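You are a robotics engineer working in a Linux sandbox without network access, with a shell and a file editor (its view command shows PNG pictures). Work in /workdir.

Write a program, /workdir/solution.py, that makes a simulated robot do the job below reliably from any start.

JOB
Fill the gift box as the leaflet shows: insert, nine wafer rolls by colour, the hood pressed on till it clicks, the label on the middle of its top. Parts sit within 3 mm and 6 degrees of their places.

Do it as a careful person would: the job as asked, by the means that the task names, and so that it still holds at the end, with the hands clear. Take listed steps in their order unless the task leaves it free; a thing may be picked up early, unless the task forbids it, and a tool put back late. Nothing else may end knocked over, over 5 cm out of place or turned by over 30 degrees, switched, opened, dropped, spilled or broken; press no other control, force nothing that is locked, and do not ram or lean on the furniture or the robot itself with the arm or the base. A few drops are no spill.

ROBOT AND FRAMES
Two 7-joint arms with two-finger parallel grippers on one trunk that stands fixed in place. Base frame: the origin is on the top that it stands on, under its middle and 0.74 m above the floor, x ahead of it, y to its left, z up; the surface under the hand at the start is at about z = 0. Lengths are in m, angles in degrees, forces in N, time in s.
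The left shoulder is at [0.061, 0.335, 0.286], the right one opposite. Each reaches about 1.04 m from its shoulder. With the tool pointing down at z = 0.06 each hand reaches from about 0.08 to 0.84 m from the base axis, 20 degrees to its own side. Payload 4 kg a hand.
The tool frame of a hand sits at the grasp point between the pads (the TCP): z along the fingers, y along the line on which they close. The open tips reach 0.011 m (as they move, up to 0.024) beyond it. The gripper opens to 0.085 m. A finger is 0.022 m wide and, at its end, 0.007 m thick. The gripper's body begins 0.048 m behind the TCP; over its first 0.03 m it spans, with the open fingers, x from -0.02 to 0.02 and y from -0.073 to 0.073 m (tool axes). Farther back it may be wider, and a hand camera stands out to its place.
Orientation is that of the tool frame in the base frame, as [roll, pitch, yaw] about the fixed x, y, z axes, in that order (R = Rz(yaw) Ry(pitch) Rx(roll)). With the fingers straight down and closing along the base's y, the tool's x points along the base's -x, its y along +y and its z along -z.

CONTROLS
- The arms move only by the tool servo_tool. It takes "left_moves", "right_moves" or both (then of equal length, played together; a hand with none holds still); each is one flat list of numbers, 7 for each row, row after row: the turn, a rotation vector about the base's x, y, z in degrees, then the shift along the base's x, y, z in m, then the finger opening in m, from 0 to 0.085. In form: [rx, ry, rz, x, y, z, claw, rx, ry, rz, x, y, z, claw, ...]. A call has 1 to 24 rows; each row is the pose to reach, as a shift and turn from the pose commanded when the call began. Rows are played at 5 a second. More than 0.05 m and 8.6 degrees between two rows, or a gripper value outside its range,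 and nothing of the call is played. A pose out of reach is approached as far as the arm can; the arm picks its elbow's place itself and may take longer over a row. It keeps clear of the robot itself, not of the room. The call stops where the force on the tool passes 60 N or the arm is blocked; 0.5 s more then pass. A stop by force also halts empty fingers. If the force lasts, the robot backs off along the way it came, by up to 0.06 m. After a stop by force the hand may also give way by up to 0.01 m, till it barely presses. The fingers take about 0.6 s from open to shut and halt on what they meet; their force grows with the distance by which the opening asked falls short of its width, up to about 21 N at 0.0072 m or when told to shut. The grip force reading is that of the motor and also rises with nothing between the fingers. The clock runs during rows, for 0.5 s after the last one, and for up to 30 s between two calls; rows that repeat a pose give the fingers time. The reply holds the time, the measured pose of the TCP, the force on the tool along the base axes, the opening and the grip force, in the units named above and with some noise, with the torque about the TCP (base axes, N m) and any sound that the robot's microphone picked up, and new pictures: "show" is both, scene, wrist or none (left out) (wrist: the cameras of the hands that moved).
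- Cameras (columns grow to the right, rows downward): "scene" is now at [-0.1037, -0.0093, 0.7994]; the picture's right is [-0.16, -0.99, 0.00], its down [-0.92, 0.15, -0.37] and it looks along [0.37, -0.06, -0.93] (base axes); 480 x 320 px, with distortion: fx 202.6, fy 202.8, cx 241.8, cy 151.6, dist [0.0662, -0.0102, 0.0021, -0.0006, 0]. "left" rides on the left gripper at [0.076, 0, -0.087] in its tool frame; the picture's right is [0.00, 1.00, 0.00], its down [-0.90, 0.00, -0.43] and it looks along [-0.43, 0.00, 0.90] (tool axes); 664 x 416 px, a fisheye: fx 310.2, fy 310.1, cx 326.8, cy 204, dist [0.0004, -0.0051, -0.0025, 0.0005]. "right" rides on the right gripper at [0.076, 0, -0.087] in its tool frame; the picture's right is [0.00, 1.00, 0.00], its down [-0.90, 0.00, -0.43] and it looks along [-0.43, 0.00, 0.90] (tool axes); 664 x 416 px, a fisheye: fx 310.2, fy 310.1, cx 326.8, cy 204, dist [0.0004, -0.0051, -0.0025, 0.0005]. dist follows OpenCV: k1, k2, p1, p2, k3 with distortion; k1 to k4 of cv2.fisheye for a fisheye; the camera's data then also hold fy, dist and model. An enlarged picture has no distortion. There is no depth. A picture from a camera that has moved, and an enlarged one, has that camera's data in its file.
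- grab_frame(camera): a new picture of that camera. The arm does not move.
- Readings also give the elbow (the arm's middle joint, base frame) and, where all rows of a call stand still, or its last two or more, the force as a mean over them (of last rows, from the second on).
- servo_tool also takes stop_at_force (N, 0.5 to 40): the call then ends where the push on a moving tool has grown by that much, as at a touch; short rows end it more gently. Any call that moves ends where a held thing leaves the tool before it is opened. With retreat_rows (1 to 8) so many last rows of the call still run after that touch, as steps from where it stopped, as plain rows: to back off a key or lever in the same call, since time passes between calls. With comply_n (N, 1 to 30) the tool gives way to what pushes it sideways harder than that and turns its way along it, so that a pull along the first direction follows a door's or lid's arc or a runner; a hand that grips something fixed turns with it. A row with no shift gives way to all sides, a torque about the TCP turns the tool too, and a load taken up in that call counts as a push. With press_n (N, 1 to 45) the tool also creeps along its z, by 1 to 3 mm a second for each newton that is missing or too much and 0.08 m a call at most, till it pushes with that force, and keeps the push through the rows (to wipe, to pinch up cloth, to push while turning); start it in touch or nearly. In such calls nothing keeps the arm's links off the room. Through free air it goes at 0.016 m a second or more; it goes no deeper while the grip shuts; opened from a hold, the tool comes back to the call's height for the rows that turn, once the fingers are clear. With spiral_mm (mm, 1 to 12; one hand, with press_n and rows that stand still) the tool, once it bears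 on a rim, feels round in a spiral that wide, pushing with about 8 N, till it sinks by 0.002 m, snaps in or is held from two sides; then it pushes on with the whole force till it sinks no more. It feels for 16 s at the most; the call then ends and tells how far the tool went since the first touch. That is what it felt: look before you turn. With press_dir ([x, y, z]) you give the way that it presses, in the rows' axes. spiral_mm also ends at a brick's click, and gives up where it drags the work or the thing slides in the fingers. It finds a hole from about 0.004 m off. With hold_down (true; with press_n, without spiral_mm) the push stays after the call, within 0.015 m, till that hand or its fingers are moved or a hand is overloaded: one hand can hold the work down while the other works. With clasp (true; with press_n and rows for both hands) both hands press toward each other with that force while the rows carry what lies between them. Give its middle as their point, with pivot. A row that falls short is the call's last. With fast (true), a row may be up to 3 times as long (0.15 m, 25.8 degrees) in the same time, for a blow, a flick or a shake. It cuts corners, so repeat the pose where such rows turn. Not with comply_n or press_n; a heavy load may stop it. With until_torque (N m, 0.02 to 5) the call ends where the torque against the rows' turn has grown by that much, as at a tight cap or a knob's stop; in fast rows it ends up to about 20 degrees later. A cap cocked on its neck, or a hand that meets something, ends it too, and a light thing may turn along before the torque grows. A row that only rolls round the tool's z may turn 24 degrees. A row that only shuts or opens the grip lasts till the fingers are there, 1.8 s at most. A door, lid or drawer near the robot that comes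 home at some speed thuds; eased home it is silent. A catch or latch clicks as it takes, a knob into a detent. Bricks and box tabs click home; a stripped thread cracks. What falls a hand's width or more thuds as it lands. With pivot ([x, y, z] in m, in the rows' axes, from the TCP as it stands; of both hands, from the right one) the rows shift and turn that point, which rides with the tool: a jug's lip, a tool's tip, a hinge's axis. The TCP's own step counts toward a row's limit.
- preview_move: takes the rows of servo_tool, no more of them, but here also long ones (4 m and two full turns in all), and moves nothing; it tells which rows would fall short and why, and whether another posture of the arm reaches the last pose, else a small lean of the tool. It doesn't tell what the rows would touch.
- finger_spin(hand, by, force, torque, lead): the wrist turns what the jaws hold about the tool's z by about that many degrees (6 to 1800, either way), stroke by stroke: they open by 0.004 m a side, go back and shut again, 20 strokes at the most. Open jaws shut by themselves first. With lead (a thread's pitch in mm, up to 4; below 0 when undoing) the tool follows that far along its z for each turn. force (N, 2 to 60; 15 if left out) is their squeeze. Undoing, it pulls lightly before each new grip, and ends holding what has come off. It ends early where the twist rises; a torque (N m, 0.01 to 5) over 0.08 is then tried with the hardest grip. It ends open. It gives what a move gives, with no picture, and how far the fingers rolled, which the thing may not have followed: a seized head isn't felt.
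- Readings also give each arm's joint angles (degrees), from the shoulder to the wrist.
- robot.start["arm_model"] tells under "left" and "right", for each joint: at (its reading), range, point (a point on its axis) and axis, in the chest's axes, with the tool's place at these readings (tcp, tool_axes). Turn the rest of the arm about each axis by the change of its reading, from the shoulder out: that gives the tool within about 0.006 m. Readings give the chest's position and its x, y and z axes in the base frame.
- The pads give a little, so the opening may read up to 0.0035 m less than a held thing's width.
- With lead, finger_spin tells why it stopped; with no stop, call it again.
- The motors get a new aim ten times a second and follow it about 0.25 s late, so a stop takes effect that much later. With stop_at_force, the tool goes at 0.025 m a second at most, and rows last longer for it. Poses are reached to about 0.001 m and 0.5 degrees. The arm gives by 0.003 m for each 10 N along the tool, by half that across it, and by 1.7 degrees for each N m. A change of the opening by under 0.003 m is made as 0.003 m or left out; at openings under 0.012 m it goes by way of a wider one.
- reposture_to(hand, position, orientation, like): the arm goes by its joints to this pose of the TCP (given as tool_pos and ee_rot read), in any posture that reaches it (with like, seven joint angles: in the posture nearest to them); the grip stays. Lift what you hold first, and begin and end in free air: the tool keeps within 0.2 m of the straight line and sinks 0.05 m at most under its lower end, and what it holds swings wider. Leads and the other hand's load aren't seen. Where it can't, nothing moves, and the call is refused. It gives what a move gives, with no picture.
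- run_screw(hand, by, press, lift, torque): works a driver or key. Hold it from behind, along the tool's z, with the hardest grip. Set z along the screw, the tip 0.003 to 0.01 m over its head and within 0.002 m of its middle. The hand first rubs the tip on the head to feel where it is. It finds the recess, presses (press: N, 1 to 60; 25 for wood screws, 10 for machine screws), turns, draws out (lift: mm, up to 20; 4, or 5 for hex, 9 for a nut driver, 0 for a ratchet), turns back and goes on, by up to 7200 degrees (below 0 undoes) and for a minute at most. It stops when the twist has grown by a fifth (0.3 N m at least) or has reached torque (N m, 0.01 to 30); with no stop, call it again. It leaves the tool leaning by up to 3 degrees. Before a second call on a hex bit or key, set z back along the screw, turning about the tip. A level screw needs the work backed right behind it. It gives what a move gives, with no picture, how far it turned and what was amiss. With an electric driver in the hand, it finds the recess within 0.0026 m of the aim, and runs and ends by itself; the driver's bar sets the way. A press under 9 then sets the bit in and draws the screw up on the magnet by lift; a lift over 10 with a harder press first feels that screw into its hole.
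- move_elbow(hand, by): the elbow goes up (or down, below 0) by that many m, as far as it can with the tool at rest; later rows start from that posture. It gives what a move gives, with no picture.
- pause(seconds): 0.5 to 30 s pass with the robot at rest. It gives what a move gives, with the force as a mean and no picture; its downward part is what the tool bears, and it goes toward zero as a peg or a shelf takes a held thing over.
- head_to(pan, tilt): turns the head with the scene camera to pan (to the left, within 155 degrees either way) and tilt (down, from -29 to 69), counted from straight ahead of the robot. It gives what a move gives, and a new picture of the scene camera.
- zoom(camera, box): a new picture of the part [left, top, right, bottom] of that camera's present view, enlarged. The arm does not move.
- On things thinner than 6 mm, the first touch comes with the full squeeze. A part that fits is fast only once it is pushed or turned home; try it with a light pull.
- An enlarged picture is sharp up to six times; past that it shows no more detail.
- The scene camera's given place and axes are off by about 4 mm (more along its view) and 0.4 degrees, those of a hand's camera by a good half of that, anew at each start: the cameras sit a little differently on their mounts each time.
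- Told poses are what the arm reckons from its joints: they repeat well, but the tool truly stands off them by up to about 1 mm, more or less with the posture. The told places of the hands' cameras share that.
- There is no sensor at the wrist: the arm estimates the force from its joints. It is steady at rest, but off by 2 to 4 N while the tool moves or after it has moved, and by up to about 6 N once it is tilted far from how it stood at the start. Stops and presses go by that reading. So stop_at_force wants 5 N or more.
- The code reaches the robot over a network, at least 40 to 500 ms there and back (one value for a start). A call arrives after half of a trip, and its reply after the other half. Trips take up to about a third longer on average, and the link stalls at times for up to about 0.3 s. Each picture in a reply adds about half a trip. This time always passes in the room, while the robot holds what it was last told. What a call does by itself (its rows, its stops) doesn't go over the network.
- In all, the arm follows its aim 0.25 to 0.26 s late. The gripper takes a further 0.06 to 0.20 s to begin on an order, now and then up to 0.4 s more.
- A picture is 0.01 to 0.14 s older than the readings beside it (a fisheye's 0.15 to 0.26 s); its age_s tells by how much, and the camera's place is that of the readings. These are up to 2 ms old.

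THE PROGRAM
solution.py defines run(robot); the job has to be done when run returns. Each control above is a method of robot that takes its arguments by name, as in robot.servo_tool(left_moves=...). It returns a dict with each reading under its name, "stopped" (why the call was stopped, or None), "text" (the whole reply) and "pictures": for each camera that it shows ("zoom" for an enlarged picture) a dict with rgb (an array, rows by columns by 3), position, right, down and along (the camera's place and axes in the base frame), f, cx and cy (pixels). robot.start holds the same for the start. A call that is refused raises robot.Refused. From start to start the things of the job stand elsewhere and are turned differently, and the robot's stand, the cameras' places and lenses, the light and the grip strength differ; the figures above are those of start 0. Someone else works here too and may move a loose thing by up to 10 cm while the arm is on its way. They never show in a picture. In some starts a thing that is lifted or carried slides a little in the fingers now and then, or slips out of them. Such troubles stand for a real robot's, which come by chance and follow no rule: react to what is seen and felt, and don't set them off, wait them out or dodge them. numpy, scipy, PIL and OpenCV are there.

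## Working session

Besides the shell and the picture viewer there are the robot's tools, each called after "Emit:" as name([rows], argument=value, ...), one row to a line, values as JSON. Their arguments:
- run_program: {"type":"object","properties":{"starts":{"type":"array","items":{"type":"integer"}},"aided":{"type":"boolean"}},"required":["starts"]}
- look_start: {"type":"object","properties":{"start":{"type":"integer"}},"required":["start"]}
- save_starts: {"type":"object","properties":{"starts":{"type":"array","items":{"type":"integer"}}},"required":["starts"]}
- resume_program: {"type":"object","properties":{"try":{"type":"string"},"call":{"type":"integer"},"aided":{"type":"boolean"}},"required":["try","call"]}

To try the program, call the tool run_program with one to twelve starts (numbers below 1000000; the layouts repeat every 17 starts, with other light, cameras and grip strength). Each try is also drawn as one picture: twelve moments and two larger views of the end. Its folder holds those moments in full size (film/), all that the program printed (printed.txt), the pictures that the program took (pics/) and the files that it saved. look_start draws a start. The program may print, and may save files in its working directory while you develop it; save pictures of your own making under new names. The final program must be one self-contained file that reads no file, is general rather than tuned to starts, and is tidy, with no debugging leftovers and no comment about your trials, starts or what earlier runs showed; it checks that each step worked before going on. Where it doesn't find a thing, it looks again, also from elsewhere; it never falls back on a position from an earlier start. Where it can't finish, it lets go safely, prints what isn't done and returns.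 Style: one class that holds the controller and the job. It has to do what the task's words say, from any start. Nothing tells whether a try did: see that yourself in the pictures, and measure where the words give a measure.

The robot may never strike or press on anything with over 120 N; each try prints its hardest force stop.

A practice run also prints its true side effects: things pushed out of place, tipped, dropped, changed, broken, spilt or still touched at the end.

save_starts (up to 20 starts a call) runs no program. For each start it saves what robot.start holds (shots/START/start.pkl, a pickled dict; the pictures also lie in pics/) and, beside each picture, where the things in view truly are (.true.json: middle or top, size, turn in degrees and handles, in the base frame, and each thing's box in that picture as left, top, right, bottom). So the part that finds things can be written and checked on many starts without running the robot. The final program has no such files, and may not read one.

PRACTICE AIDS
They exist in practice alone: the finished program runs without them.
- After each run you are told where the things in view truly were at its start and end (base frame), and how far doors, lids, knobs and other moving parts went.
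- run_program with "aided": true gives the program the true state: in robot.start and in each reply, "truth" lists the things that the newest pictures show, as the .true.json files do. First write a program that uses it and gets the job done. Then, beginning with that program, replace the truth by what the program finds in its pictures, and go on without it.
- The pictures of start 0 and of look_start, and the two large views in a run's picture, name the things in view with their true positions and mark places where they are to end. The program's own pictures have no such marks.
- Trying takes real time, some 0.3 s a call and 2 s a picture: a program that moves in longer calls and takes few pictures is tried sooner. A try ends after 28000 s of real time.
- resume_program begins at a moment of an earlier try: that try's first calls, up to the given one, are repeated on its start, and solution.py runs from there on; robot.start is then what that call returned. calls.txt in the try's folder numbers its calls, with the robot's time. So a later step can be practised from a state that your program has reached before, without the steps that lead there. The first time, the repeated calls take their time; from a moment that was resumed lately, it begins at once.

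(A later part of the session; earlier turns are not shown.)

```bash
cd /workdir && cat dev/parts/a_head.py
```

```text
"""Fill the wafer gift box: insert, nine rolls, hood, label.

The head camera finds the things, and each hand's own camera measures them again from close by.
Poses are 4 x 4 matrices in the base frame; a thing's origin is the middle of its underside.
"""
from contextlib import suppress
from itertools import product
from types import SimpleNamespace

import cv2
import numpy as np
from numpy.linalg import inv, norm
from scipy.ndimage import gaussian_filter1d
from scipy.optimize import least_squares
from scipy.spatial.distance import cdist
from scipy.spatial.transform import Rotation

HANDS = ('left', 'right')
OTHER = {'left': 'right', 'right': 'left'}

# The parts: length, width and height.
SIZE = {'base': (0.173, 0.060, 0.020), 'insert': (0.160, 0.0472, 0.030), 'hood': (0.173, 0.060, 0.086),
        'rack': (0.160, 0.150, 0.030), 'block': (0.070, 0.060, 0.046), 'leaflet': (0.420, 0.190, 0.265),
        'fallen hood': (0.173, 0.086, 0.060)}    # on its side, the open end toward its y
SEAT = {'insert': 0.004, 'hood': 0.010}          # heights at which these rest on the base
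ROLL_RADIUS, ROLL_BORE, ROLL_LENGTH, ROLL_TOP = 0.0072, 0.0041, 0.085, 0.090
HOLE_RADIUS, LABEL_RADIUS = 0.0088, 0.024
HOLES = np.array([(0.016 * (i - 4), 0.0118 if i % 2 else -0.0118) for i in range(9)])
SLOTS = np.array(list(product((-0.052, 0, 0.052), (-0.05, 0, 0.05))))
LABEL_ON_BLOCK = (0, -0.025, 0.0463)

# The leaflet's steps 3 to 5: the holes, counted along the insert, that each colour goes into.
FILLING = {'pink': (0, 3, 5, 8), 'chocolate': (2, 6), 'green': (1, 4, 7)}

# How a part goes onto the base: its leading end's shift along the base and height over its seat, and its tilt.
DIP = {'insert': ((-0.003, 0.021, 3.5), (-0.003, 0.011, 3.5), (0.0025, 0.011, 3.5),
                  (0.0015, 0.011, 0), (0.0015, 0.0008, 0)),
       'hood': ((0.003, 0.016, 3.5), (0.003, 0.005, 3.5), (-0.003, 0.005, 3.5),
                (-0.0021, 0.005, 0), (-0.0021, 0.002, 0))}

ROLL_SHOWS = 0.0555                              # a seated roll stands so high above the insert
ROLL_GRIPS = (0.0144, 0.0142)                    # openings to try on a roll, which a harder grip dents
SQUEEZE = 0.003                                  # the opening asked lies so far under a part's width
LABEL_TILT = 20                                  # the fingers hold the label at this angle to the level
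LABEL_FOLD = 0.008                               # it bends so far from its middle
LABEL_DROOP = 0.0024                             # and hangs about so far under the fingers' plane

# The least score at which a thing counts as found.
SURE = {'base': 0.55, 'insert': 0.5, 'hood': 0.35, 'fallen hood': 0.55, 'rack': 0.6, 'block': 0.55}

OPEN = 0.085
DOWN = np.diag([-1.0, 1.0, -1.0, 1.0])           # fingers down, closing along y, the camera toward -x
FINGERS = 72                                     # so many of a hand's balls stand for its fingers
CEILING = 0.10                                   # nothing on the table but the leaflet is higher
PARK = {'left': ((0.27, 0.51, 0.35), 220), 'right': ((0.32, -0.34, 0.35), 180)}

# Weights on a picture's three tones (red, yellow, light).
WARM, LIGHT, BLUE = np.array([1, 1, 0]), np.array([0, 0, 1]), np.array([-1 / 3, -2 / 3, 1])
HUE = {'pink': np.array([1, -0.3, 0]), 'chocolate': np.array([1.5, -0.4, 0]), 'green': np.array([-0.7, 0.7, 0])}


def frame(position=(0, 0, 0), yaw=0.0, pitch=0.0, roll=0.0):
    pose = np.eye(4)
    pose[:3, :3] = Rotation.from_euler('xyz', [roll, pitch, yaw], degrees=True).as_matrix()
    pose[:3, 3] = position
    return pose


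def twist(six):
    """The pose with this shift and rotation vector (radians)."""
    pose = np.eye(4)
    pose[:3, :3] = cv2.Rodrigues(np.array(six[3:], float))[0]
    pose[:3, 3] = six[:3]
    return pose


def carry(pose, points):
    return np.asarray(points, float) @ pose[:3, :3].T + pose[:3, 3]


def shifted(pose, by):
    return twist([*by, 0, 0, 0]) @ pose


def raised(pose, by):
    return shifted(pose, (0, 0, by))


def yaw_of(pose):
    return np.degrees(np.arctan2(pose[1, 0], pose[0, 0]))


def apart(a, b):
    """Distance (m) and angle (degrees) between two poses."""
    cosine = (np.trace(a[:3, :3].T @ b[:3, :3]) - 1) / 2
    return norm(a[:3, 3] - b[:3, 3]), np.degrees(np.arccos(np.clip(cosine, -1, 1)))


def blend(a, b, share):
    """The pose part of the way from a to b."""
    turn = cv2.Rodrigues(b[:3, :3] @ a[:3, :3].T)[0].ravel()
    pose = twist([0, 0, 0, *(share * turn)]) @ a
    pose[:3, 3] = a[:3, 3] + share * (b[:3, 3] - a[:3, 3])
    return pose


def chain(start, end, radius, count):
    """A row of balls (x, y, z, radius)."""
    share = np.arange(count)[:, None] / (count - 1)
    return np.array([*start, radius]) * (1 - share) + np.array([*end, radius]) * share


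def moved(pose, balls):
    return np.c_[carry(pose, balls[:, :3]), balls[:, 3]]


def clearance(balls, pose, half):
    """The least distance between these balls and a box with this middle and these half sizes."""
    beyond = abs((balls[:, :3] - pose[:3, 3]) @ pose[:3, :3]) - half
    return (norm(np.maximum(beyond, 0), axis=1) + np.minimum(beyond.max(1), 0) - balls[:, 3]).min()


def between(balls, others):
    """The least distance between two sets of balls."""
    return (cdist(balls[:, :3], others[:, :3]) - balls[:, 3:] - others[:, 3]).min()


def cheapest(choices):
    """The choice, of (cost, ...) tuples, that costs least."""
    return min(choices, key=lambda choice: choice[0])


def ramp(values, low, high):
    return np.clip((values - low) / (high - low), 0, 1)


def arc(centre, radius, start=0.0, end=345.0, count=24):
    """Points and tangents of a level arc."""
    angle = np.radians(np.linspace(start, end, count))
    x, y = np.cos(angle), np.sin(angle)
    return np.c_[x, y, 0 * x] * radius + centre, np.c_[-y, x, 0 * x] * np.sign(end - start)


def line(start, end, count):
    """Points and tangents of a straight edge."""
    way = np.subtract(end, start, dtype=float)
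    return np.linspace(start, end, count), np.tile(way / norm(way), (count, 1))


def sides(length, width, profile, eye, sense=1):
    """The four outermost (sense -1: innermost) edges, seen from eye, of sides through (inset, height)."""
    profile, edges = np.array(profile), []
    for out, half, run in (((1, 0), length, width), ((0, 1), width, length),
                           ((-1, 0), length, width), ((0, -1), width, length)):
        reach = half / 2 - profile[:, 0]
        best = np.argmax(sense * (reach - eye[:2] @ out) / (eye[2] - profile[:, 1]))
        middle = np.array([*np.multiply(out, reach[best]), profile[best, 1]])
        way = np.array([-out[1], out[0], 0]) * sense * (run / 2 - 0.005)
        edges.append(line(middle - way, middle + way, int(8 + 130 * run)))
    return edges
```

```bash
cd /workdir && cat dev/parts/b_motion.py; cat dev/hook.py
```

```text
class GiftBox:
    """The controller and the job. A step that can't go on raises RuntimeError."""

    def __init__(self, robot):
        self.robot = robot
        self.reading = dict(robot.start)
        self.lens = dict(robot.start['pictures'])
        self.mount = {hand: inv(self.tool(hand)) @ self.camera_pose(self.lens[hand]) for hand in HANDS}
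        self.trim = {camera: np.eye(4) for camera in self.lens}      # each camera's error on its mount
        self.calibrated = set()
        self.table_tone = {}
        self.arm = {hand: self.straighten(robot.start['arm_model'][hand]) for hand in HANDS}
        self.claw = {hand: min(self.reading[hand + '_finger_gap'], OPEN) for hand in HANDS}
        self.aim = {hand: self.tool(hand)[:3, 3] for hand in HANDS}
        self.held = dict.fromkeys(HANDS)
        self.load = {hand: np.zeros((0, 4)) for hand in HANDS}       # balls that cover the held thing
        self.at = {}                             # the poses of the standing things
        self.homes = {}                          # where each thing was first taken
        self.shunned = []                        # the hands' poses that did not work
        self.stock = []                          # the colours in the rack's slots
        self.filled = set()                      # the insert's holes that have their roll
        self.errand = None                       # hand, hole and heading for the roll under way
        self.clicked = self.peeled = False
        self.done = []

    # ------------------------------------------------------------------ the arms' geometry

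    def tool(self, hand):
        roll, pitch, yaw = self.reading[hand + '_ee_rot']
        return frame(self.reading[hand + '_tool_pos'], yaw, pitch, roll)

    def joints(self, hand):
        return np.array(self.reading[hand + '_joint angles'], float)

    def straighten(self, model):
        """The arm's points, axes and tool with every joint at zero, when it stands straight up."""
        points = np.array([*model['point'], model['tcp']]) + self.reading['chest position']
        axes, tool = np.array(model['axis'], float), np.array(model['tool_axes']).T
        axes /= norm(axes, axis=1, keepdims=True)
        for i in range(6, -1, -1):
            turn = cv2.Rodrigues(-np.radians(model['at'][i]) * axes[i])[0]
            points[i + 1:] = (points[i + 1:] - points[i]) @ turn.T + points[i]
            axes[i + 1:], tool = axes[i + 1:] @ turn.T, turn @ tool
        return SimpleNamespace(points=points, axes=axes, tool=Rotation.from_matrix(tool).as_matrix(),
                               limits=np.array(model['range']), shoulder=np.r_[points[0, :2], points[1, 2]])

    def forward(self, hand, joints):
        """The elbow's place and the tool's pose at these joint angles."""
        arm = self.arm[hand]
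        points, tool = arm.points.copy(), np.eye(4)
        tool[:3, :3] = arm.tool
        for i in range(6, -1, -1):
            turn = cv2.Rodrigues(np.radians(joints[i]) * arm.axes[i])[0]
            points[i + 1:] = (points[i + 1:] - points[i]) @ turn.T + points[i]
            tool[:3, :3] = turn @ tool[:3, :3]
        tool[:3, 3] = points[7]
        return points[3], tool

    def inverse(self, hand, pose):
        """Joint angles for a pose, with the elbow straight above the line from shoulder to wrist."""
        arm = self.arm[hand]
        upper, fore, wrist = np.diff(arm.points[1::2, 2])
        aside = arm.points[5, 1] - arm.points[0, 1]
        x, y, z = pose[:3, 3] - wrist * pose[:3, 2] - arm.shoulder
        out = np.sqrt(max(x * x + y * y - aside * aside, 1e-9))
        cosine = (out * out + z * z - upper * upper - fore * fore) / (2 * upper * fore)
        if abs(cosine) > 0.96 or out < 0.06:
            return []
        swing, bend = np.arctan2(y, x) - np.arctan2(aside, out), np.arccos(cosine)
        lean = np.arctan2(out, z) - np.arctan2(fore * np.sin(bend), upper + fore * cosine)
        rest = frame(yaw=np.degrees(swing), pitch=np.degrees(lean + bend))[:3, :3].T @ pose[:3, :3] @ arm.tool.T
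        a, c = np.arctan2(rest[1, 2], rest[0, 2]), np.arctan2(rest[2, 1], -rest[2, 0])
        b = np.arccos(np.clip(rest[2, 2], -1, 1))
        answers = [(np.degrees([swing, lean, 0, bend, *twists]) * np.round(arm.axes.sum(1)) + 180) % 360 - 180
                   for twists in ((a, b, c), (a + np.pi, -b, c + np.pi))]
        margin = np.array([20, 5, 0, 3, 10, 4, 4])
        return [q for q in answers if (q > arm.limits[:, 0] + margin).all() and (q < arm.limits[:, 1] - margin).all()]

    def tip(self, claw):
        """How far the finger tips reach beyond the TCP at this opening."""
        return np.interp(claw, (0.016, 0.047, 0.06, OPEN), (0.024, 0.0213, 0.019, 0.011))

    def pinch(self, place, yaw, lean, claw):
        """The tool pose with the finger tips at a place, the wrist leaning toward the camera's side."""
        return place @ frame(yaw=yaw, pitch=-lean) @ DOWN @ frame((0, 0, -self.tip(claw)))

    def hand_balls(self, claw):
        """Balls that cover the hand in the tool frame: first the fingers, then links, body, camera and wrist."""
        tip, half = self.tip(claw), claw / 2
        knuckle = np.array([np.interp(claw, (0, 0.047, OPEN), (0.0555, 0.0615, 0.062)), -0.064 - 0.28 * claw])
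        fingers, links = [], []
        for side in (-1, 1):
            for x in (-1, 0, 1):
                pad, back = (0.007 * x, side * (half + 0.004)), (0.004 * x, side * (half + 0.008))
                fingers += [chain((*pad, tip - 0.003), (*pad, tip - 0.036), 0.0042, 7),
                            chain((*back, tip - 0.012), (*back, tip - 0.045), 0.006, 5)]
            for x in (-0.008, 0.008):
                outer, inner = (x, side * (half + 0.026), tip - 0.049), (1.4 * x, side * (half + 0.009), tip - 0.045)
                links += [chain(outer, (x, side * knuckle[0], knuckle[1]), 0.0075, 6),
                          chain(inner, (1.4 * x, side * 0.013, -0.08), 0.008, 5)]
        body = [(0, 0, -0.075, 0.03), (0, 0, -0.1, 0.042), (0, 0, -0.13, 0.042), (0.076, 0, -0.098, 0.021),
                (0.05, 0, -0.113, 0.015), (-0.042, 0, -0.102, 0.027),
                (0.052, -0.025, -0.153, 0.026), (0.052, 0.025, -0.153, 0.026)]
        return np.concatenate(fingers + links + [body, chain((0, 0, -0.17), (0, 0, -0.31), 0.047, 4)])

    def arm_balls(self, hand, joints, claw):
        """Balls that cover the load, the hand and the arm, in that order."""
        elbow, tool = self.forward(hand, joints)
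        shoulder = self.arm[hand].shoulder
        return np.r_[moved(tool, np.r_[self.load[hand], self.hand_balls(claw)]),
                     chain(carry(tool, (0, 0, -0.31)), elbow, 0.05, 6),
                     chain(elbow, 0.6 * shoulder + 0.4 * elbow, 0.055, 5)]

    def obstacles(self):
        """Boxes to keep clear of: the pose of each one's middle, and its half sizes."""
        boxes = {'table': (frame((0, 0, -1)), (3, 3, 1)), 'mast': (frame((-0.02, 0, 0)), (0.06, 0.035, 0.9))}
        for hand, yaw in product(HANDS, (0, 45, 90, 135)):
            boxes[hand, yaw] = (frame(self.arm[hand].shoulder * (1, 1, 0), yaw), (0.061, 0.0253, 0.33))
        for name in SURE:
            if name in self.at:
                boxes[name] = (self.at[name], np.multiply(SIZE[name], (0.5, 0.5, 1)))
        if any(self.stock):
            boxes['stock'] = (self.at['rack'], (0.061, 0.061, ROLL_TOP))
        if self.filled:
            boxes['filling'] = (self.at['base'], (0.075, 0.023, ROLL_TOP))
        if 'leaflet' in self.at:
            slope = self.at['leaflet'] @ frame((0, -0.107, 0), roll=-22) @ frame((0, 0.04, 0))
            boxes['leaflet'] = (slope, (0.222, 0.04, 0.3))
            boxes['shelf'] = (self.at['leaflet'] @ frame((0, 0.35, 1.2)), (2, 0.48, 0.48))
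        else:
            boxes['leaflet'] = (frame((0.9, 0, 0)), (0.5, 1, SIZE['leaflet'][2]))
        # The room's side wall isn't measured, so the arms stay near the things and their own stands.
        edge = min([-0.49] + [pose[1, 3] - 0.3 for name, pose in self.at.items() if name == 'rack'])
        boxes['wall'] = (frame((0, edge - 1, 0)), (3, 1, 3))
        return boxes

    def gaps(self, hand, joints, claw, touch=(), rival=None):
        """The arm's distance from each obstacle and from the other arm. Fingers and load may touch some."""
        balls, near = self.arm_balls(hand, joints, claw), len(self.load[hand]) + FINGERS
        gaps = [clearance(balls[near:] if name in touch else balls, *box) for name, box in self.obstacles().items()]
        other = OTHER[hand]
        rival = self.arm_balls(other, self.joints(other), self.claw[other]) if rival is None else rival
        return np.array(gaps + [between(balls, rival[len(self.load[other])::2])])

    def posture(self, hand, pose, claw, touch=(), rival=None):
        """The best joint angles for a pose, after a cost that grows as reach and room get tight."""
        best = (np.inf, None)
        for joints in self.inverse(hand, pose):
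            gaps = self.gaps(hand, joints, claw, touch, rival)
            cost = 40 * (ramp(gaps, 0.04, 0) ** 2).sum() + 1000 * (gaps < 0.002).sum() + 0.04 * abs(joints[4]) \
                + 0.5 * max(0, 25 - abs(joints[5])) + 0.5 * max(0, 45 - joints[3]) + 0.5 * max(0, joints[3] - 136) \
                + 0.3 * max(0, abs(joints[6]) - 160)
            if cost < best[0]:
                best = (cost, joints)
        return best

    def aloft(self, hand, pose, claw):
        """The pose, raised till hand and load pass over everything on the table."""
        balls = moved(pose, np.r_[self.load[hand], self.hand_balls(claw)])
        return raised(pose, max(0, CEILING + 0.025 - (balls[:, 2] - balls[:, 3]).min()))

    def effort(self, hand, pose, claw, touch=(), rival=None, rise=0.12):
        """The cost of working at a pose that is approached from straight above."""
        cost, joints = self.posture(hand, pose, claw, touch, rival)
        if joints is None:
            return np.inf
        above = [q for q in self.inverse(hand, raised(pose, rise)) if abs(q - joints).max() < 70]
        failed = sum(side == hand and norm((pose - other)[:2, 3]) < 0.025 and apart(pose, other)[1] < 12
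                     for side, other in self.shunned)
        return cost + 60 * failed + (0 if above else np.inf)

    # ------------------------------------------------------------------ moving

    def call(self, control, **arguments):
        reply = getattr(self.robot, control)(**arguments)
        self.reading.update(reply)
        self.clicked |= any(text.startswith('heard') and ('snap' in text or 'click' in text)
                            for text in reply['text'].splitlines())
        return reply

    def commanded(self, hand):
        """The pose from which the robot counts the next rows."""
        pose = self.tool(hand)
        pose[:3, 3] = self.aim[hand]
        return pose

    def move(self, hand, *poses, claw=None, step=0.035, rest=2, **options):
        """Take the tool through poses in straight lines. Returns why it stopped short, or None."""
        self.claw[hand] = self.claw[hand] if claw is None else claw
        path = [self.commanded(hand)]
        for pose in poses:
            distance, angle = apart(path[-1], pose)
            count = int(max(distance / step, angle / 7)) + 1
            path += [blend(path[-1], pose, (i + 1) / count) for i in range(count)]
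        path += [path[-1]] * rest
        for first in range(0, len(path) - 1, 24):
            start, rows = path[first], []
            for pose in path[first + 1:first + 25]:
                rows += [*Rotation.from_matrix(pose[:3, :3] @ start[:3, :3].T).as_rotvec(degrees=True),
                         *(pose[:3, 3] - start[:3, 3]), self.claw[hand]]
            reply = self.call('servo_tool', **{hand + '_moves': [float(v) for v in rows]}, **options)
            if reply['stopped']:
                break
        astray = reply['stopped'] or 'press_n' in options or apart(path[-1], self.tool(hand))[0] > 0.0012
        self.aim[hand] = (self.tool(hand) if astray else path[-1])[:3, 3]
        return reply['stopped']

    def glide(self, hand, *poses, **options):
        """A move through free air, which has to arrive."""
        stopped = self.move(hand, *poses, **options)
        if stopped or (poses and apart(self.tool(hand), poses[-1])[0] > 0.006):
            raise RuntimeError(f'the {hand} hand did not get through: {stopped or "out of reach"}')

    def grip(self, hand, claw):
        return self.move(hand, claw=claw, rest=5)

    def rise(self, hand):
        high = self.aloft(hand, self.tool(hand), self.claw[hand])
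        if apart(high, self.tool(hand))[0] > 0.004:
            self.glide(hand, high, step=0.025, rest=0)

    def swing(self, hand, pose, joints, splits=2):
        """Go by the joints to a pose: in halves if the robot refuses the whole way, and at last by the servo."""
        angles = Rotation.from_matrix(pose[:3, :3]).as_euler('xyz', degrees=True)
        try:
            reply = self.call('reposture_to', hand=hand, position=pose[:3, 3].tolist(),
                              orientation=angles.tolist(), like=joints.tolist())
        except self.robot.Refused:
            if not splits:
                way = np.linspace(self.joints(hand), joints, 6)[1:-1]
                return self.glide(hand, *[self.forward(hand, stage)[1] for stage in way], pose)
            halfway = (self.joints(hand) + joints) / 2
            self.swing(hand, self.forward(hand, halfway)[1], halfway, splits - 1)
            return self.swing(hand, pose, joints, splits - 1)
        self.aim[hand] = (self.tool(hand) if reply['stopped'] else pose)[:3, 3]
        if reply['stopped']:
            raise RuntimeError(f'the {hand} arm was stopped: {reply["stopped"]}')

    def headroom(self, hand, route, least):
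        """The least room on a way through these joint angles; what is near at its start may stay so."""
        room, grace = np.inf, np.maximum(0.02 - self.gaps(hand, route[0], self.claw[hand]), 0)
        for start, end in zip(route, route[1:]):
            for joints in np.linspace(start, end, int(abs(end - start).max() / 8) + 3)[1:]:
                balls = self.arm_balls(hand, joints, self.claw[hand])
                room = min(room, (self.gaps(hand, joints, self.claw[hand]) + grace).min(),
                           (balls[:, 2] - balls[:, 3]).min() - CEILING + 0.01)
                if room < least:
                    return room
        return room

    def routes(self, hand, pose, like):
        """Ways to a pose as lists of stops (pose, joint angles): the direct one first, then detours.

        With a load, which may slip, detours that stay low come first.
        """
        def stop_at(place, near):
            answers = self.inverse(hand, place)
            return (place, min(answers, key=lambda q: abs(q - near).sum())) if answers else None

        here, now, goal = self.tool(hand), self.joints(hand), stop_at(pose, like)
        if goal is None:
            raise RuntimeError(f'the {hand} arm does not reach')
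        yield [goal]
        way, chance = goal[1] - now, np.random.default_rng(0)
        middles = [now + way * (*[share] * 6, turned)
                   for share, turned in product((0.5, 0.25, 0.75, 1, 0), (0, 1, 0.5))]
        for share, turn in product((0.5, 0.2, 0.8), (0, 90, -90)):
            shoulder, wrist = (now + share * way)[[0, 6]]
            middles.append(np.array([shoulder, 0, 0, 85, 0, 90, np.clip(wrist + turn, -170, 170)]))
        middles += list(now + chance.uniform(0, 1, (200, 7)) * way
                        + chance.normal(0, (25, 15, 0, 15, 10, 10, 0), (200, 7)))
        detours = [(self.forward(hand, middle)[1], middle) for middle in middles]
        for place, middle in detours[:60] if self.held[hand] else ():
            yield [stop_at(raised(place, max(here[2, 3], pose[2, 3]) + 0.005 - place[2, 3]), middle), goal]
        for by in (0.05, 0.12, 0.22):
            yield [stop_at(raised(here, by), now), stop_at(raised(pose, by), like), goal]
        yield from ([stop_at(place, middle), goal] for place, middle in detours if place[2, 3] < 0.55)

    def travel(self, hand, pose, like):
        """Go by the joints to a pose high over the table, by a detour where the direct way is tight."""
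        best = (0, None)
        for route in filter(all, self.routes(hand, pose, like)):
            room = self.headroom(hand, [self.joints(hand)] + [joints for _, joints in route], best[0] + 0.003)
            if room > best[0] + 0.003:
                best = (room, route)
            if best[0] > 0.015:
                break
        if best[1] is None:
            raise RuntimeError(f'the {hand} arm has no free way')
        for place, joints in best[1]:
            self.swing(hand, place, joints)

    def go(self, hand, pose, claw=None, touch=()):
        """Up, over and down to a pose. One that the hand does not get to is shunned in later plans."""
        claw = self.claw[hand] if claw is None else claw
        joints = self.posture(hand, pose, claw, touch)[1]
        self.shunned.append((hand, pose))
        if joints is None:
            raise RuntimeError(f'the {hand} arm does not reach')
        self.rise(hand)
        if abs(claw - self.claw[hand]) > 0.003:
            self.move(hand, claw=claw, rest=1)
        self.travel(hand, self.aloft(hand, pose, claw), joints)
        self.glide(hand, pose, step=0.025)
        self.shunned.pop()

    def parked(self, hand):
        """Balls that cover the arm in its parking place."""
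        return self.arm_balls(hand, self.inverse(hand, frame(*PARK[hand]) @ DOWN)[0], OPEN)

    def park(self, hand):
        pose = frame(*PARK[hand]) @ DOWN
        if apart(self.tool(hand), pose)[0] > 0.02:
            self.go(hand, pose)



# ================================================================== DEV HOOKS
import pickle, traceback, os
np.set_printoptions(precision=4, suppress=True, linewidth=200)
def log(*a):
    with open('log.txt', 'a') as f: print(*a, file=f)
def P(p):
    if p is None: return 'None'
    r = Rotation.from_matrix(p[:3, :3]).as_euler('xyz', degrees=True)
    return '[%.1f %.1f %.1f|%.1f %.1f %.1f]' % (*(p[:3, 3]*1000), *r)
class Spy:
    def __init__(s, r, n=0): s.__dict__.update(r=r, n=n, pic=0, truth=None)
    def __getattr__(s, k):
        a = getattr(s.r, k)
        if k in ('start', 'Refused'): return a
        def f(**kw):
            s.n += 1
            try: rep = a(**kw)
            except s.r.Refused as e:
                log('  #%d REFUSED' % s.n, k, str(e)[:200]); raise
            if rep.get('truth'): s.truth = rep['truth']
            if 'heard' in rep['text']: log('  HEARD', k, [x for x in rep if 'hear' in x], [l for l in rep['text'].splitlines() if 'heard' in l][:2])
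            if k == 'zoom': s.pic = s.n; s.last_pic = rep['pictures']['zoom']
            elif k in ('servo_tool', 'reposture_to', 'pause', 'move_elbow'):
                h = kw.get('hand') or ('left' if 'left_moves' in kw else 'right')
                extra = [l[:230] for l in rep['text'].split('\n') if l.strip() and not any(w in l for w in ('time:', '_tool_pos', '_ee_rot', '_force:', '_torque', '_gap', 'angles', '_elbow', 'chest', 'head pan', 'allow a turn', '_mean', 'truth'))]
                log('  #%d %.0fs %s %s' % (s.n, rep['time'], k[:3], h[0]), [round(v*1000, 1) for v in rep[h+'_tool_pos']], rep[h+'_ee_rot'], 'F', rep[h+'_contact_force'], 'g %.1f %.1f' % (rep[h+'_finger_gap']*1000, rep[h+'_finger_force']),
                    [int(v) for v in rep[h+'_joint angles']] if k[0] in 'rm' else {a: b for a, b in kw.items() if 'moves' not in a} or '', ('STOP '+str(rep['stopped'])) if rep['stopped'] else '', extra or '')
            return rep
        return f
def overlay(g, shot, name, pose, path):
    sc = 1.5; im = cv2.resize(shot.rgb[..., ::-1], None, fx=sc, fy=sc, interpolation=cv2.INTER_CUBIC); eye = g.eye(shot)
    cs, _ = cv2.findContours(cv2.resize(shot.hidden, None, fx=sc, fy=sc).astype(np.uint8), cv2.RETR_LIST, cv2.CHAIN_APPROX_NONE); cv2.drawContours(im, cs, -1, (255, 128, 0), 1)
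    for pts, tan, look in g.outline(name, carry(np.linalg.inv(pose), eye[:3, 3])):
        f, n, s, seen, clear = g.edge_points(shot, eye, carry(pose, pts), tan@pose[:3, :3].T, look, .0007)
        for uv, col in ((g.project(shot, carry(pose, pts)), (255, 0, 255)), (f[clear], (255, 255, 0))):
            for u, v in uv:
                if abs(u)+abs(v) < 5000: cv2.circle(im, (int((u+.5)*sc*16-8), int((v+.5)*sc*16-8)), 20, col, -1, cv2.LINE_AA, 4)
    cv2.imwrite(path, im, [cv2.IMWRITE_JPEG_QUALITY, 88])
def state(g): return {k: v for k, v in g.__dict__.items() if k not in ('robot', 'reading')}
class Dev(GiftBox):
    def develop(s, camera, picture, points):
        shot = super().develop(camera, picture, points); shot.rgb = picture['rgb']; shot.n = s.robot.pic
        cv2.imwrite('z%03d.png' % shot.n, picture['rgb'][..., ::-1])
        pickle.dump(dict(camera=camera, pic={k: v for k, v in picture.items() if k != 'rgb'}, trim=s.trim, tone=s.table_tone, at=s.at, filled=s.filled, mount=s.mount, done=s.done, stock=s.stock, claw=s.claw, load=s.load, held=s.held,
                         reading={k: v for k, v in s.reading.items() if k not in ('pictures', 'text', 'truth', 'arm_model')}, truth=s.robot.truth), open('z%03d.pkl' % shot.n, 'wb'))
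        return shot
    def search(s, shots, name, *a, **k):
        p, sc = super().search(shots, name, *a, **k); log('  z%d search %s %.2f' % (shots[0].n, name, sc), P(p)); return p, sc
    def fit(s, shots, name, pose, *a, **k):
        p, sh = super().fit(shots, name, pose, *a, **k); d = np.linalg.inv(pose)@p
        log('  z%d fit %s %.2f' % (shots[0].n, name, sh), P(p), 'd', P(d), ('trim '+P(s.trim[shots[0].camera])) if len(shots) > 1 else '')
        overlay(s, shots[0], name, p, 'f%03d_%s.jpg' % (shots[0].n, name.replace(' ', ''))); return p, sh
    def move(s, hand, *poses, **k):
        r = super().move(hand, *poses, **k)
        if poses: log('       err', P(np.linalg.inv(frame(poses[-1][:3, 3]))@s.tool(hand)@np.linalg.inv(poses[-1])@frame(poses[-1][:3, 3])))
        return r
def _stays(s, hand):
    r = GiftBox.roll_slide(s, hand); log('  z%d stays %.1f' % (s.robot.pic, r*1000)); return r
Dev.roll_slide = _stays
def traced(name):
    def f(s, *a, **k):
        log('> %s #%d' % (name, s.robot.n), [x for x in a if isinstance(x, (str, int, float))])
        if name.startswith(('place_', 'press_')) or name in ('survey',): pickle.dump(state(s), open('s%03d_%s.pkl' % (s.robot.n, name), 'wb'))
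        try: r = getattr(GiftBox, name)(s, *a, **k)
        except RuntimeError as e:
            log('! %s: %s' % (name, str(e)[:200]))
            if name.startswith(('place_', 'press_')) and name != 'place_rolls' and 'truth' in s.robot.start: truth(s, 'trouble', 'box', 'insert', 'hood', 'label', 'rack', 'wafer')
            raise
        if name.startswith('plan_'): log('<', name, [P(x) if getattr(x, 'shape', 0) == (4, 4) else x for x in r or ()])
        return r
    return f
for _n in dir(GiftBox):
    if _n.startswith(('place_', 'plan_', 'fetch_', 'aim_', 'press_', 'sink_', 'recover', 'put_')) and _n != 'plan_laying' or _n in ('survey', 'calibrate', 'let_go'): setattr(Dev, _n, traced(_n))
SKIP = False
def _rolls(s, colour, f=Dev.place_rolls):
    if not SKIP: f(s, colour)
Dev.place_rolls = _rolls
def _mv(g, hand, *a, _m=Dev.move, **k):
    r = _m(g, hand, *a, **k)
    if 'truth' in g.robot.start and 'pressing the hood' in g.done and 'label' not in g.done and g.peeled and (g.claw[hand] < .008) and k.get('step', 1) < .011: truth(g, '', 'gift label', 'hood')
    return r
Dev.move = _mv
RESUME = None
EXP = None
NAMES={'gift box base':'base','holed insert':'insert','clear hood':'hood','roll rack':'rack','label block':'block','leaflet':'leaflet'}
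def from_truth(g, T):
    for t in T:
        if t['name'] in NAMES: g.at[NAMES[t['name']]] = frame([*t['centre'][:2], 0], t['yaw'])
def truth(g, tag, *names, cam='scene'):
    T = g.robot.grab_frame(camera=cam)['truth']
    log('  T', tag, ' | '.join('%s %s yaw %s tilt %s z %s' % (t['name'][-5:], [round(v*1000) for v in t['centre']], t['yaw'], t['tilt'], [round(v*1000) for v in t['foot_top_z']]) for t in T if any(n in t['name'] for n in names)))
    return T
def verdict(g):
    T = g.robot.grab_frame(camera='scene')['truth']; pickle.dump(T, open('end.pkl', 'wb')); d = {t['name']: t for t in T}
    if 'gift box base' not in d: return log('V no base')
    b = d['gift box base']; B = frame([*b['centre'][:2], 0], b['yaw']); out = []
    for n in ('holed insert', 'clear hood', 'gift label'):
        if n in d: out.append('%s %s y%d t%d' % (n[-5:], np.round(carry(inv(B), d[n]['centre'])*1000, 1), (d[n]['yaw']-b['yaw']+90) % 180-90, d[n]['tilt']))
    out.append('rolls ' + ' '.join('%s%d/%d/%d/t%d' % (t['name'][0], *np.round(carry(inv(B), t['centre'])*1000), t['tilt']) for t in sorted(T, key=lambda t: carry(inv(B), t['centre'])[0]) if 'wafer' in t['name']))
    log('V', ' | '.join(out), 'time', g.reading['time'])
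def run(robot):
    try:
        if RESUME:
            g = Dev.__new__(Dev); g.__dict__.update(pickle.load(open(RESUME[0], 'rb'))); g.robot = Spy(robot, int(os.path.basename(RESUME[0])[1:4])); g.reading = dict(robot.start)
            g.__dict__.setdefault("shunned", [])
            globals().update(g=g); exec(RESUME[1], globals())
        elif EXP:
            g = Dev(Spy(robot)); globals().update(g=g, K=int(os.getcwd().split('start')[-1].split('_')[0].split('/')[0]) if 'start' in os.getcwd() else os.getcwd()); exec(EXP, globals())
        else:
            g = Dev(Spy(robot)); g.run()
            if 'truth' in robot.start: verdict(g)
    except Exception:
        log(traceback.format_exc()); print(traceback.format_exc()[-400:])
```

```bash
cd /workdir && for r in 048_start1044 050_start1097; do echo == $r; awk '/^> place_hood/{f=1} /^> place_label/{f=0} f' runs/$r/log.txt | tail -42 | cut -c1-230; done
```

```text
== 048_start1044
  z285 fit hood 0.54 [218.0 5.6 42.7|-0.3 -0.5 68.2] d [0.9 -0.1 4.9|-0.3 5.5 0.0] 
  z285 fit hood 0.54 [217.7 5.0 42.8|-0.3 -0.5 68.2] d [-0.8 -0.1 -4.9|-0.3 5.4 0.0] 
  z285 fit hood 0.37 [217.5 7.2 35.9|-0.1 -8.8 66.9] d [2.0 1.0 3.0|-0.3 -2.8 -1.3] 
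  z285 fit hood 0.53 [217.6 4.7 42.8|-0.3 -0.5 68.2] d [-1.7 -0.1 -9.8|-0.3 5.4 0.0] 
  z285 fit hood 0.64 [213.9 -4.6 42.6|-0.2 0.0 68.2] d [3.0 -0.0 0.3|-0.3 -6.0 -0.0] 
  z285 fit hood 0.64 [213.9 -4.6 42.6|-0.3 0.1 68.2] d [2.5 -0.0 5.2|-0.3 -5.9 -0.0] 
  z285 fit hood 0.64 [213.9 -4.6 42.7|-0.2 -0.0 68.2] d [3.5 -0.0 -4.6|-0.2 -6.0 -0.0] 
  z285 fit hood 0.42 [212.9 -2.9 33.8|-0.2 7.4 69.6] d [4.1 1.5 1.7|-0.3 1.4 1.3] 
  z285 fit hood 0.64 [213.9 -4.6 42.7|-0.2 -0.0 68.2] d [4.0 -0.0 -9.5|-0.2 -6.1 -0.0] 
  z285 fit hood 0.37 [219.7 12.0 38.4|-0.0 -9.2 66.6] d [-0.9 0.7 -5.3|-0.4 2.8 -1.5] 
  z285 fit hood 0.38 [219.3 11.3 37.5|-0.1 -9.2 66.8] d [-0.9 0.7 -1.1|-0.4 2.8 -1.4] 
  z285 fit hood 0.51 [221.8 15.1 42.9|-0.2 -0.8 68.2] d [2.5 -0.1 -6.6|-0.3 11.2 0.0] 
  z285 fit hood 0.38 [218.3 9.4 35.8|0.0 -10.0 66.7] d [-2.3 1.0 2.5|-0.3 2.0 -1.5] 
  z285 fit hood 0.36 [222.2 12.0 51.5|0.0 -8.3 66.9] d [0.6 -1.6 -2.5|-0.3 3.7 -1.3] 
  z285 fit hood 0.33 [208.8 -17.6 43.4|-0.1 7.5 69.6] d [-4.1 -0.1 -1.1|-0.3 -4.5 1.3] 
  z285 fit hood 0.27 [210.1 -16.1 38.1|-0.3 10.4 66.3] d [-2.2 -0.8 -1.0|0.1 -1.6 -1.9] 
  z285 fit hood 0.56 [209.4 -15.8 42.6|-0.2 -0.2 68.2] d [-1.0 -0.0 -6.4|-0.2 -12.2 -0.1] 
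  z285 fit hood 0.32 [210.8 -15.7 35.7|-0.2 8.5 66.7] d [-2.1 -1.2 1.6|0.1 -3.5 -1.5] 
  z285 fit hood 0.34 [210.4 -16.4 49.3|-0.1 6.1 69.3] d [-1.5 -1.2 -4.7|-0.3 -6.0 1.0] 
  z285 fit insert 0.82 [215.5 -0.9 4.1|0.0 0.0 68.5] d [0.5 -0.2 0.1|0.0 0.0 0.0] 
  #286 475s ser r [216.2, -2.0, 102.4] [-179.7, -0.2, 68.3] F [0.7, 0.6, 0.8] g 59.8 17.0   
       err [0.0 -0.2 0.0|-0.1 -0.1 -0.2]
  #287 477s ser r [216.2, -1.9, 89.3] [-179.2, 0.0, 68.8] F [-0.8, 1.7, 3.2] g 59.8 17.4 {'stop_at_force': 7}  
       err [0.0 -0.1 -0.1|-0.1 0.4 0.3]
  #288 479s ser r [216.2, -1.9, 89.3] [-179.2, 0.0, 68.8] F [-0.9, 1.6, 3.5] g 74.1 0.1   
> press_hood #288 []
  #289 480s ser r [215.6, -2.3, 141.5] [-179.2, 0.0, 68.8] F [0.4, 0.1, -0.3] g 74.1 0.2   
       err [-0.6 -0.4 0.2|0.0 0.0 0.0]
  #290 482s ser r [215.8, -1.8, 141.5] [-179.2, 0.0, 68.8] F [0.4, 0.9, 0.1] g 0.0 28.3   
  #291 483s rep r [216.1, -0.8, 190.9] [-179.9, 0.2, 68.3] F [0.0, 0.6, -0.1] g 0.0 28.8 [62, 16, -2, 111, 0, 53, 3]  
  #292 484s ser r [215.9, -0.7, 189.8] [179.8, -0.4, 68.3] F [1.1, 1.0, -0.9] g 0.0 28.5   
       err [-0.4 -0.1 -0.3|0.3 -0.3 -0.1]
  z293 fit insert 0.90 [215.6 -0.9 4.1|0.0 0.0 68.6] d [0.1 -0.2 0.1|0.0 0.0 0.1] 
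  #294 486s ser r [216.1, -0.5, 138.4] [-179.7, 0.0, 68.8] F [0.2, 1.7, 1.4] g 0.0 28.1   
       err [-0.3 0.1 0.3|0.1 0.3 0.2]
  #295 489s ser r [216.4, -0.5, 121.1] [179.7, 0.1, 68.8] F [0.1, 1.8, 4.0] g 0.0 26.7 {'stop_at_force': 5}  
       err [-0.0 0.1 1.0|-0.2 -0.2 0.2]
  HEARD servo_tool ['heard'] ['heard: snap']
  #296 491s ser r [217.1, -0.0, 121.1] [-179.9, -0.1, 68.5] F [0.6, 1.2, 3.7] g 0.0 26.9 {'stop_at_force': 18} STOP stopped in row 7 (right hand): the force on the tool changed by as much as was asked; the commanded pose now lies 
       err [0.7 0.6 17.2|0.1 0.1 -0.1]
  #297 492s ser r [215.8, -1.4, 123.1] [179.9, 0.3, 68.5] F [1.8, 1.2, -1.2] g 0.0 28.6   
       err [-0.6 -0.8 -1.0|-0.3 0.0 -0.1]
== 050_start1097
  #277 482s ser l [350.6, 141.9, 77.1] [179.9, 0.1, 80.3] F [0.7, -0.9, 1.2] g 74.4 0.0 {'stop_at_force': 10}  
       err [-0.2 0.2 0.1|-0.1 -0.1 -0.3]
  #278 484s ser l [350.6, 141.9, 77.2] [-180.0, 0.1, 80.3] F [0.5, -0.6, 1.3] g 60.1 18.8   
  #279 485s ser l [350.2, 141.9, 97.3] [179.8, 0.2, 80.3] F [-0.2, 0.9, 0.0] g 60.1 18.9   
       err [-0.4 0.0 0.1|-0.1 -0.2 0.0]
> aim_part #279 ['left', 0]
  #280 486s ser l [350.2, 142.2, 203.1] [179.8, 0.2, 80.3] F [-0.2, -0.6, -1.4] g 60.1 18.7   
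       err [0.0 0.3 0.8|-0.0 0.0 0.0]
  #281 501s rep l [373.0, 29.9, 202.7] [-179.9, 0.1, 151.8] F [-1.1, 0.3, 0.1] g 60.1 18.5 [41, 23, -3, 97, 1, 59, 163]  
  #282 502s ser l [372.9, 29.9, 202.7] [-179.9, 0.1, 151.8] F [-0.8, 0.3, -0.1] g 60.1 19.0   
       err [-0.3 0.5 0.5|-0.1 0.0 0.0]
  z283 fit hood 0.93 [373.4 29.6 120.4|-0.1 0.3 151.8] d [0.2 0.1 -0.1|-0.2 -0.2 -0.3] 
  z283 fit insert 0.85 [313.2 -84.8 4.4|0.0 0.0 -28.0] d [0.3 0.5 0.4|0.0 0.0 0.0] 
  #284 505s ser l [312.8, -84.8, 206.9] [-179.8, 0.0, 151.8] F [0.2, 1.8, -1.0] g 60.1 18.9   
       err [-0.2 0.1 -0.4|-0.1 -0.2 -0.3]
  #285 509s ser l [312.8, -85.0, 124.7] [180.0, -0.5, 152.3] F [0.9, 0.4, 0.0] g 60.1 18.6 {'stop_at_force': 7}  
       err [-0.2 -0.1 0.1|0.3 0.1 0.2]
  z286 fit hood 0.75 [312.9 -84.8 42.5|-0.2 -0.1 152.3] d [-0.2 -0.1 0.1|0.0 0.1 -0.1] 
  z286 fit hood 0.75 [312.9 -84.8 42.5|-0.2 -0.1 152.3] d [-0.2 -0.1 0.1|0.0 0.1 -0.1] 
  z286 fit insert 0.91 [312.8 -85.6 4.2|0.0 0.0 -28.3] d [0.0 -0.9 0.2|0.0 0.0 -0.3] 
  #287 511s ser l [305.1, -81.9, 114.2] [-179.6, 3.2, 151.9] F [-0.2, 1.2, -0.9] g 60.1 18.5   
       err [-0.2 0.1 0.7|-0.2 0.0 0.1]
  #288 516s ser l [314.5, -86.7, 94.8] [179.9, -0.2, 151.9] F [-0.4, 0.4, 0.3] g 60.1 19.3 {'stop_at_force': 7}  
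       err [0.1 0.1 0.4|0.2 -0.3 0.1]
  #289 517s ser l [314.5, -86.7, 94.8] [179.9, -0.2, 151.9] F [-0.6, 0.4, 0.9] g 73.9 0.0   
> press_hood #289 []
  #290 518s ser l [314.5, -86.5, 140.3] [-180.0, -0.2, 151.9] F [-1.1, -0.6, -0.5] g 73.9 0.1   
       err [0.0 0.2 -0.5|-0.1 0.0 0.0]
  #291 520s ser l [314.7, -86.7, 140.6] [-180.0, -0.2, 151.9] F [-1.4, -0.6, -0.4] g 0.0 26.3   
  #292 521s rep l [314.7, -87.1, 190.3] [-180.0, -0.2, 151.9] F [-0.7, -0.1, -0.1] g 0.0 25.8 [56, 30, -3, 87, 1, 61, 148]  
  #293 522s ser l [314.4, -87.1, 190.2] [-180.0, -0.2, 151.9] F [-0.8, 0.1, 0.0] g 0.0 25.7   
       err [-0.1 -0.1 0.0|0.1 0.2 0.1]
  z294 fit insert 0.95 [314.2 -86.0 4.2|0.0 0.0 -28.6] d [-0.7 0.3 0.2|0.0 0.0 -0.3] 
  #295 524s ser l [314.0, -86.1, 138.0] [-180.0, 0.3, 151.4] F [-0.2, -1.1, 2.2] g 0.0 26.0   
       err [-0.1 0.2 -0.2|-0.1 -0.3 -0.1]
  #296 527s ser l [314.1, -86.6, 120.8] [-179.9, 0.4, 151.4] F [0.4, -0.4, 2.6] g 0.0 23.5 {'stop_at_force': 5}  
       err [0.0 -0.3 0.6|-0.3 -0.3 -0.1]
  #297 530s ser l [314.0, -86.8, 120.7] [-179.9, 0.0, 151.4] F [-0.8, 0.2, 4.0] g 0.0 23.6 {'stop_at_force': 18} STOP stopped in row 9 (left hand): the force on the tool changed by as much as was asked; the commanded pose now lies
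       err [-0.1 -0.5 16.7|-0.1 0.0 -0.1]
  HEARD servo_tool ['heard'] ['heard: snap']
  #298 531s ser l [314.0, -85.6, 123.4] [179.7, -0.2, 151.4] F [-0.3, 0.8, 0.6] g 0.0 25.7   ['heard: snap']
       err [-0.1 0.7 -0.8|0.4 0.0 -0.1]
```

```bash
cd /workdir && for r in runs/05[012]_start*; do echo "== $(basename $r) $(grep '^V' $r/log.txt | grep -o 'hood \[[^]]*\]')"; awk '/^> press_hood/{f=1} /^> place_label/{f=0} f' $r/log.txt | grep -E 'stop_at_force|HEARD' | sed -E 's/ +#[0-9]+ [0-9]+s ser . \[[-0-9.]+, [-0-9.]+, ([-0-9.]+)\].* F (\[[^]]*\]).*stop_at_force.: ([0-9]+).( STOP)?.*/z \1 F \2 s\3\4;/; s/.*HEARD.*/SNAP;/' | tr '\n' ' '; echo; done | cut -c1-260
```

```text
== 050_start1008 hood [ 0.  0. 53.]
z 121.8 F [0.2, 1.3, 1.4] s5 STOP; SNAP; z 120.3 F [0.1, -0.1, -0.5] s18 STOP; 
== 050_start1032 hood [ 0.  0. 53.]
z 120.6 F [-2.0, -1.2, 2.5] s5; z 120.5 F [-0.9, 0.7, 3.0] s18 STOP; SNAP; z 119.3 F [-0.7, -0.3, 2.8] s28 STOP; 
== 050_start1044 hood [ 0. -0. 53.]
z 121.2 F [1.6, 0.0, 2.6] s5; z 121.2 F [1.1, -0.1, 3.1] s18 STOP; SNAP; z 119.8 F [1.3, 1.5, 3.5] s28 STOP; 
== 050_start1094 hood [ 0.  0. 53.]
z 120.6 F [-0.6, -0.9, 2.8] s5; SNAP; z 119.5 F [0.8, -0.6, 2.4] s18 STOP; 
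== 050_start1097 hood [-1.4  0.4 54. ]
z 120.8 F [0.4, -0.4, 2.6] s5; z 120.7 F [-0.8, 0.2, 4.0] s18 STOP; SNAP; 
== 050_start37 hood [ 0.  0. 53.]
z 120.9 F [-1.2, -1.0, 3.0] s5; SNAP; z 119.9 F [-1.8, 0.6, 1.3] s18 STOP; 
== 050_start41 hood [ 0.  0. 53.]
z 121.3 F [-0.9, 0.1, 4.3] s5; SNAP; z 120.1 F [-0.6, 0.4, 3.7] s18 STOP; 
== 050_start42 hood [ 0.  0. 53.]
z 121.2 F [0.1, -2.1, 1.7] s5 STOP; z 121.1 F [0.0, -1.9, 2.7] s18 STOP; SNAP; z 119.9 F [0.4, -2.2, 2.0] s28 STOP; 
== 050_start44 hood [ 0.  0. 53.]
z 120.8 F [1.1, -1.8, 2.9] s5; SNAP; z 119.7 F [0.8, -0.1, 2.3] s18 STOP; 
== 050_start45 hood [ 0.  0. 53.]
z 121.1 F [-0.7, -2.7, 4.6] s5; SNAP; z 120.2 F [-0.7, -0.3, 2.9] s18 STOP; 
== 050_start46 hood [ 0.  0. 53.]
z 121.2 F [1.0, 0.6, 2.3] s5 STOP; SNAP; z 119.9 F [1.5, 0.5, 3.0] s18 STOP; 
== 050_start47 hood [ 0.  0. 53.]
z 120.3 F [-1.0, 0.3, 3.0] s5; SNAP; z 119.5 F [-1.0, 1.0, 2.5] s18 STOP; 
== 051_start37 hood [ 0.  0. 53.]
z 120.8 F [-0.1, -1.2, 2.0] s5; SNAP; z 119.7 F [-1.2, -0.4, 1.2] s18 STOP; 
== 051_start48 hood [-0.  0. 53.]
z 121.0 F [0.4, 0.9, 2.9] s5; SNAP; z 120.2 F [-0.2, 0.0, 2.4] s18 STOP; 
== 051_start49 hood [ 0. -0. 53.]
z 120.9 F [0.3, -0.4, 1.7] s5; SNAP; z 119.9 F [1.2, 2.1, 1.9] s18 STOP; 
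== 051_start50 hood [ 0.  0. 53.]
z 121.1 F [0.8, -0.5, 3.6] s5; SNAP; z 120.0 F [0.4, 0.8, 2.9] s18 STOP; 
== 051_start51 hood [ 0.  0. 53.]
z 121.1 F [0.6, 0.3, 2.0] s5 STOP; SNAP; z 119.8 F [0.6, 0.2, 2.8] s18 STOP; 
== 051_start52 hood [ 0.  0. 53.]
z 121.3 F [-0.4, 0.4, 2.2] s5 STOP; z 121.0 F [-1.8, 0.8, 3.8] s18 STOP; SNAP; z 120.1 F [-1.4, -0.3, 2.5] s28 STOP; 
== 051_start53 hood [-0.  0. 53.]
z 121.0 F [-0.9, -0.5, 1.5] s5; SNAP; z 119.7 F [-0.8, -0.2, 1.8] s18 STOP; 
== 051_start54 hood [ 0. -0. 53.]
z 120.9 F [-1.2, 2.7, 1.2] s5; SNAP; z 119.9 F [-1.2, 1.9, 1.8] s18 STOP; 
== 051_start55 hood [ 0.  0. 53.]
z 121.1 F [0.5, 1.4, 4.0] s5; SNAP; z 119.9 F [0.8, -0.3, 3.4] s18 STOP; 
== 051_start56 hood [ 0.  0. 53.]
z 121.1 F [0.3, 2.4, 5.8] s5; SNAP; z 120.1 F [0.0, 2.2, 3.5] s18 STOP; 
== 051_start57 hood [ 0.  0. 53.]
z 121.0 F [-0.4, -0.4, 2.5] s5; SNAP; z 120.0 F [0.4, -1.1, 2.0] s18 STOP; 
== 051_start58 hood [ 0.  0. 53.]
z 120.6 F [0.0, -1.3, 1.4] s5; SNAP; z 119.8 F [-0.7, -1.6, 1.9] s18 STOP; 
== 052_start54 hood [ 0.  0. 53.]
z 121.2 F [-1.0, 2.0, -0.3] s5 STOP; SNAP; z 119.7 F [-0.4, 2.0, 0.5] s18 STOP; 
== 052_start59 hood [ 0.  0. 53.]
z 121.3 F [-0.9, 0.1, 3.2] s5; z 121.2 F [-0.5, 0.3, 3.4] s18 STOP; SNAP; z 120.0 F [0.5, -1.4, 3.2] s28 STOP; 
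== 052_start61 hood [ 0. -0. 53.]
z 121.0 F [0.1, 2.0, 2.6] s5 STOP; SNAP; z 119.7 F [-1.7, 2.6, 2.7] s18 STOP; 
== 052_start62 hood [-0.  0. 53.]
z 121.0 F [0.3, 0.3, 1.5] s5; SNAP; z 120.0 F [-0.1, 0.7, 0.8] s18 STOP; 
== 052_start63 hood [-0.  0. 53.]
z 121.4 F [1.6, 0.9, 2.2] s5 STOP; SNAP; z 120.4 F [1.0, 0.6, -0.8] s18 STOP; 
== 052_start64 hood [ 0.  0. 53.]
z 121.0 F [-1.0, -0.2, 0.9] s5; SNAP; z 119.8 F [-0.5, 0.6, 0.3] s18 STOP; 
== 052_start65 hood [ 0.  0. 53.]
z 120.8 F [1.1, 0.9, 1.1] s5; SNAP; z 119.7 F [1.8, 0.3, -0.5] s18 STOP; 
== 052_start66 hood [ 0.  0. 53.]
z 120.8 F [-0.5, 0.8, 3.7] s5; SNAP; z 120.0 F [0.3, 0.5, 0.0] s18 STOP; 
== 052_start67 hood [ 0.  0. 53.]
z 121.0 F [0.5, 0.1, 3.6] s5; SNAP; z 119.8 F [-0.3, 0.8, 3.0] s18 STOP; 
== 052_start68 hood [ 0.  0. 53.]
z 121.1 F [1.2, -0.4, 2.2] s5; SNAP; z 120.0 F [0.7, 0.7, 1.4] s18 STOP; 
== 052_start69 hood [ 0.  0. 53.]
z 121.0 F [1.3, 0.5, 3.7] s5; SNAP; z 119.9 F [2.3, -0.5, 2.1] s18 STOP; 
== 052_start70 hood [ 0.  0. 53.]
z 121.1 F [-1.7, 1.3, 2.7] s5; SNAP; z 119.7 F [-2.2, 1.0, 1.9] s18 STOP; 
```

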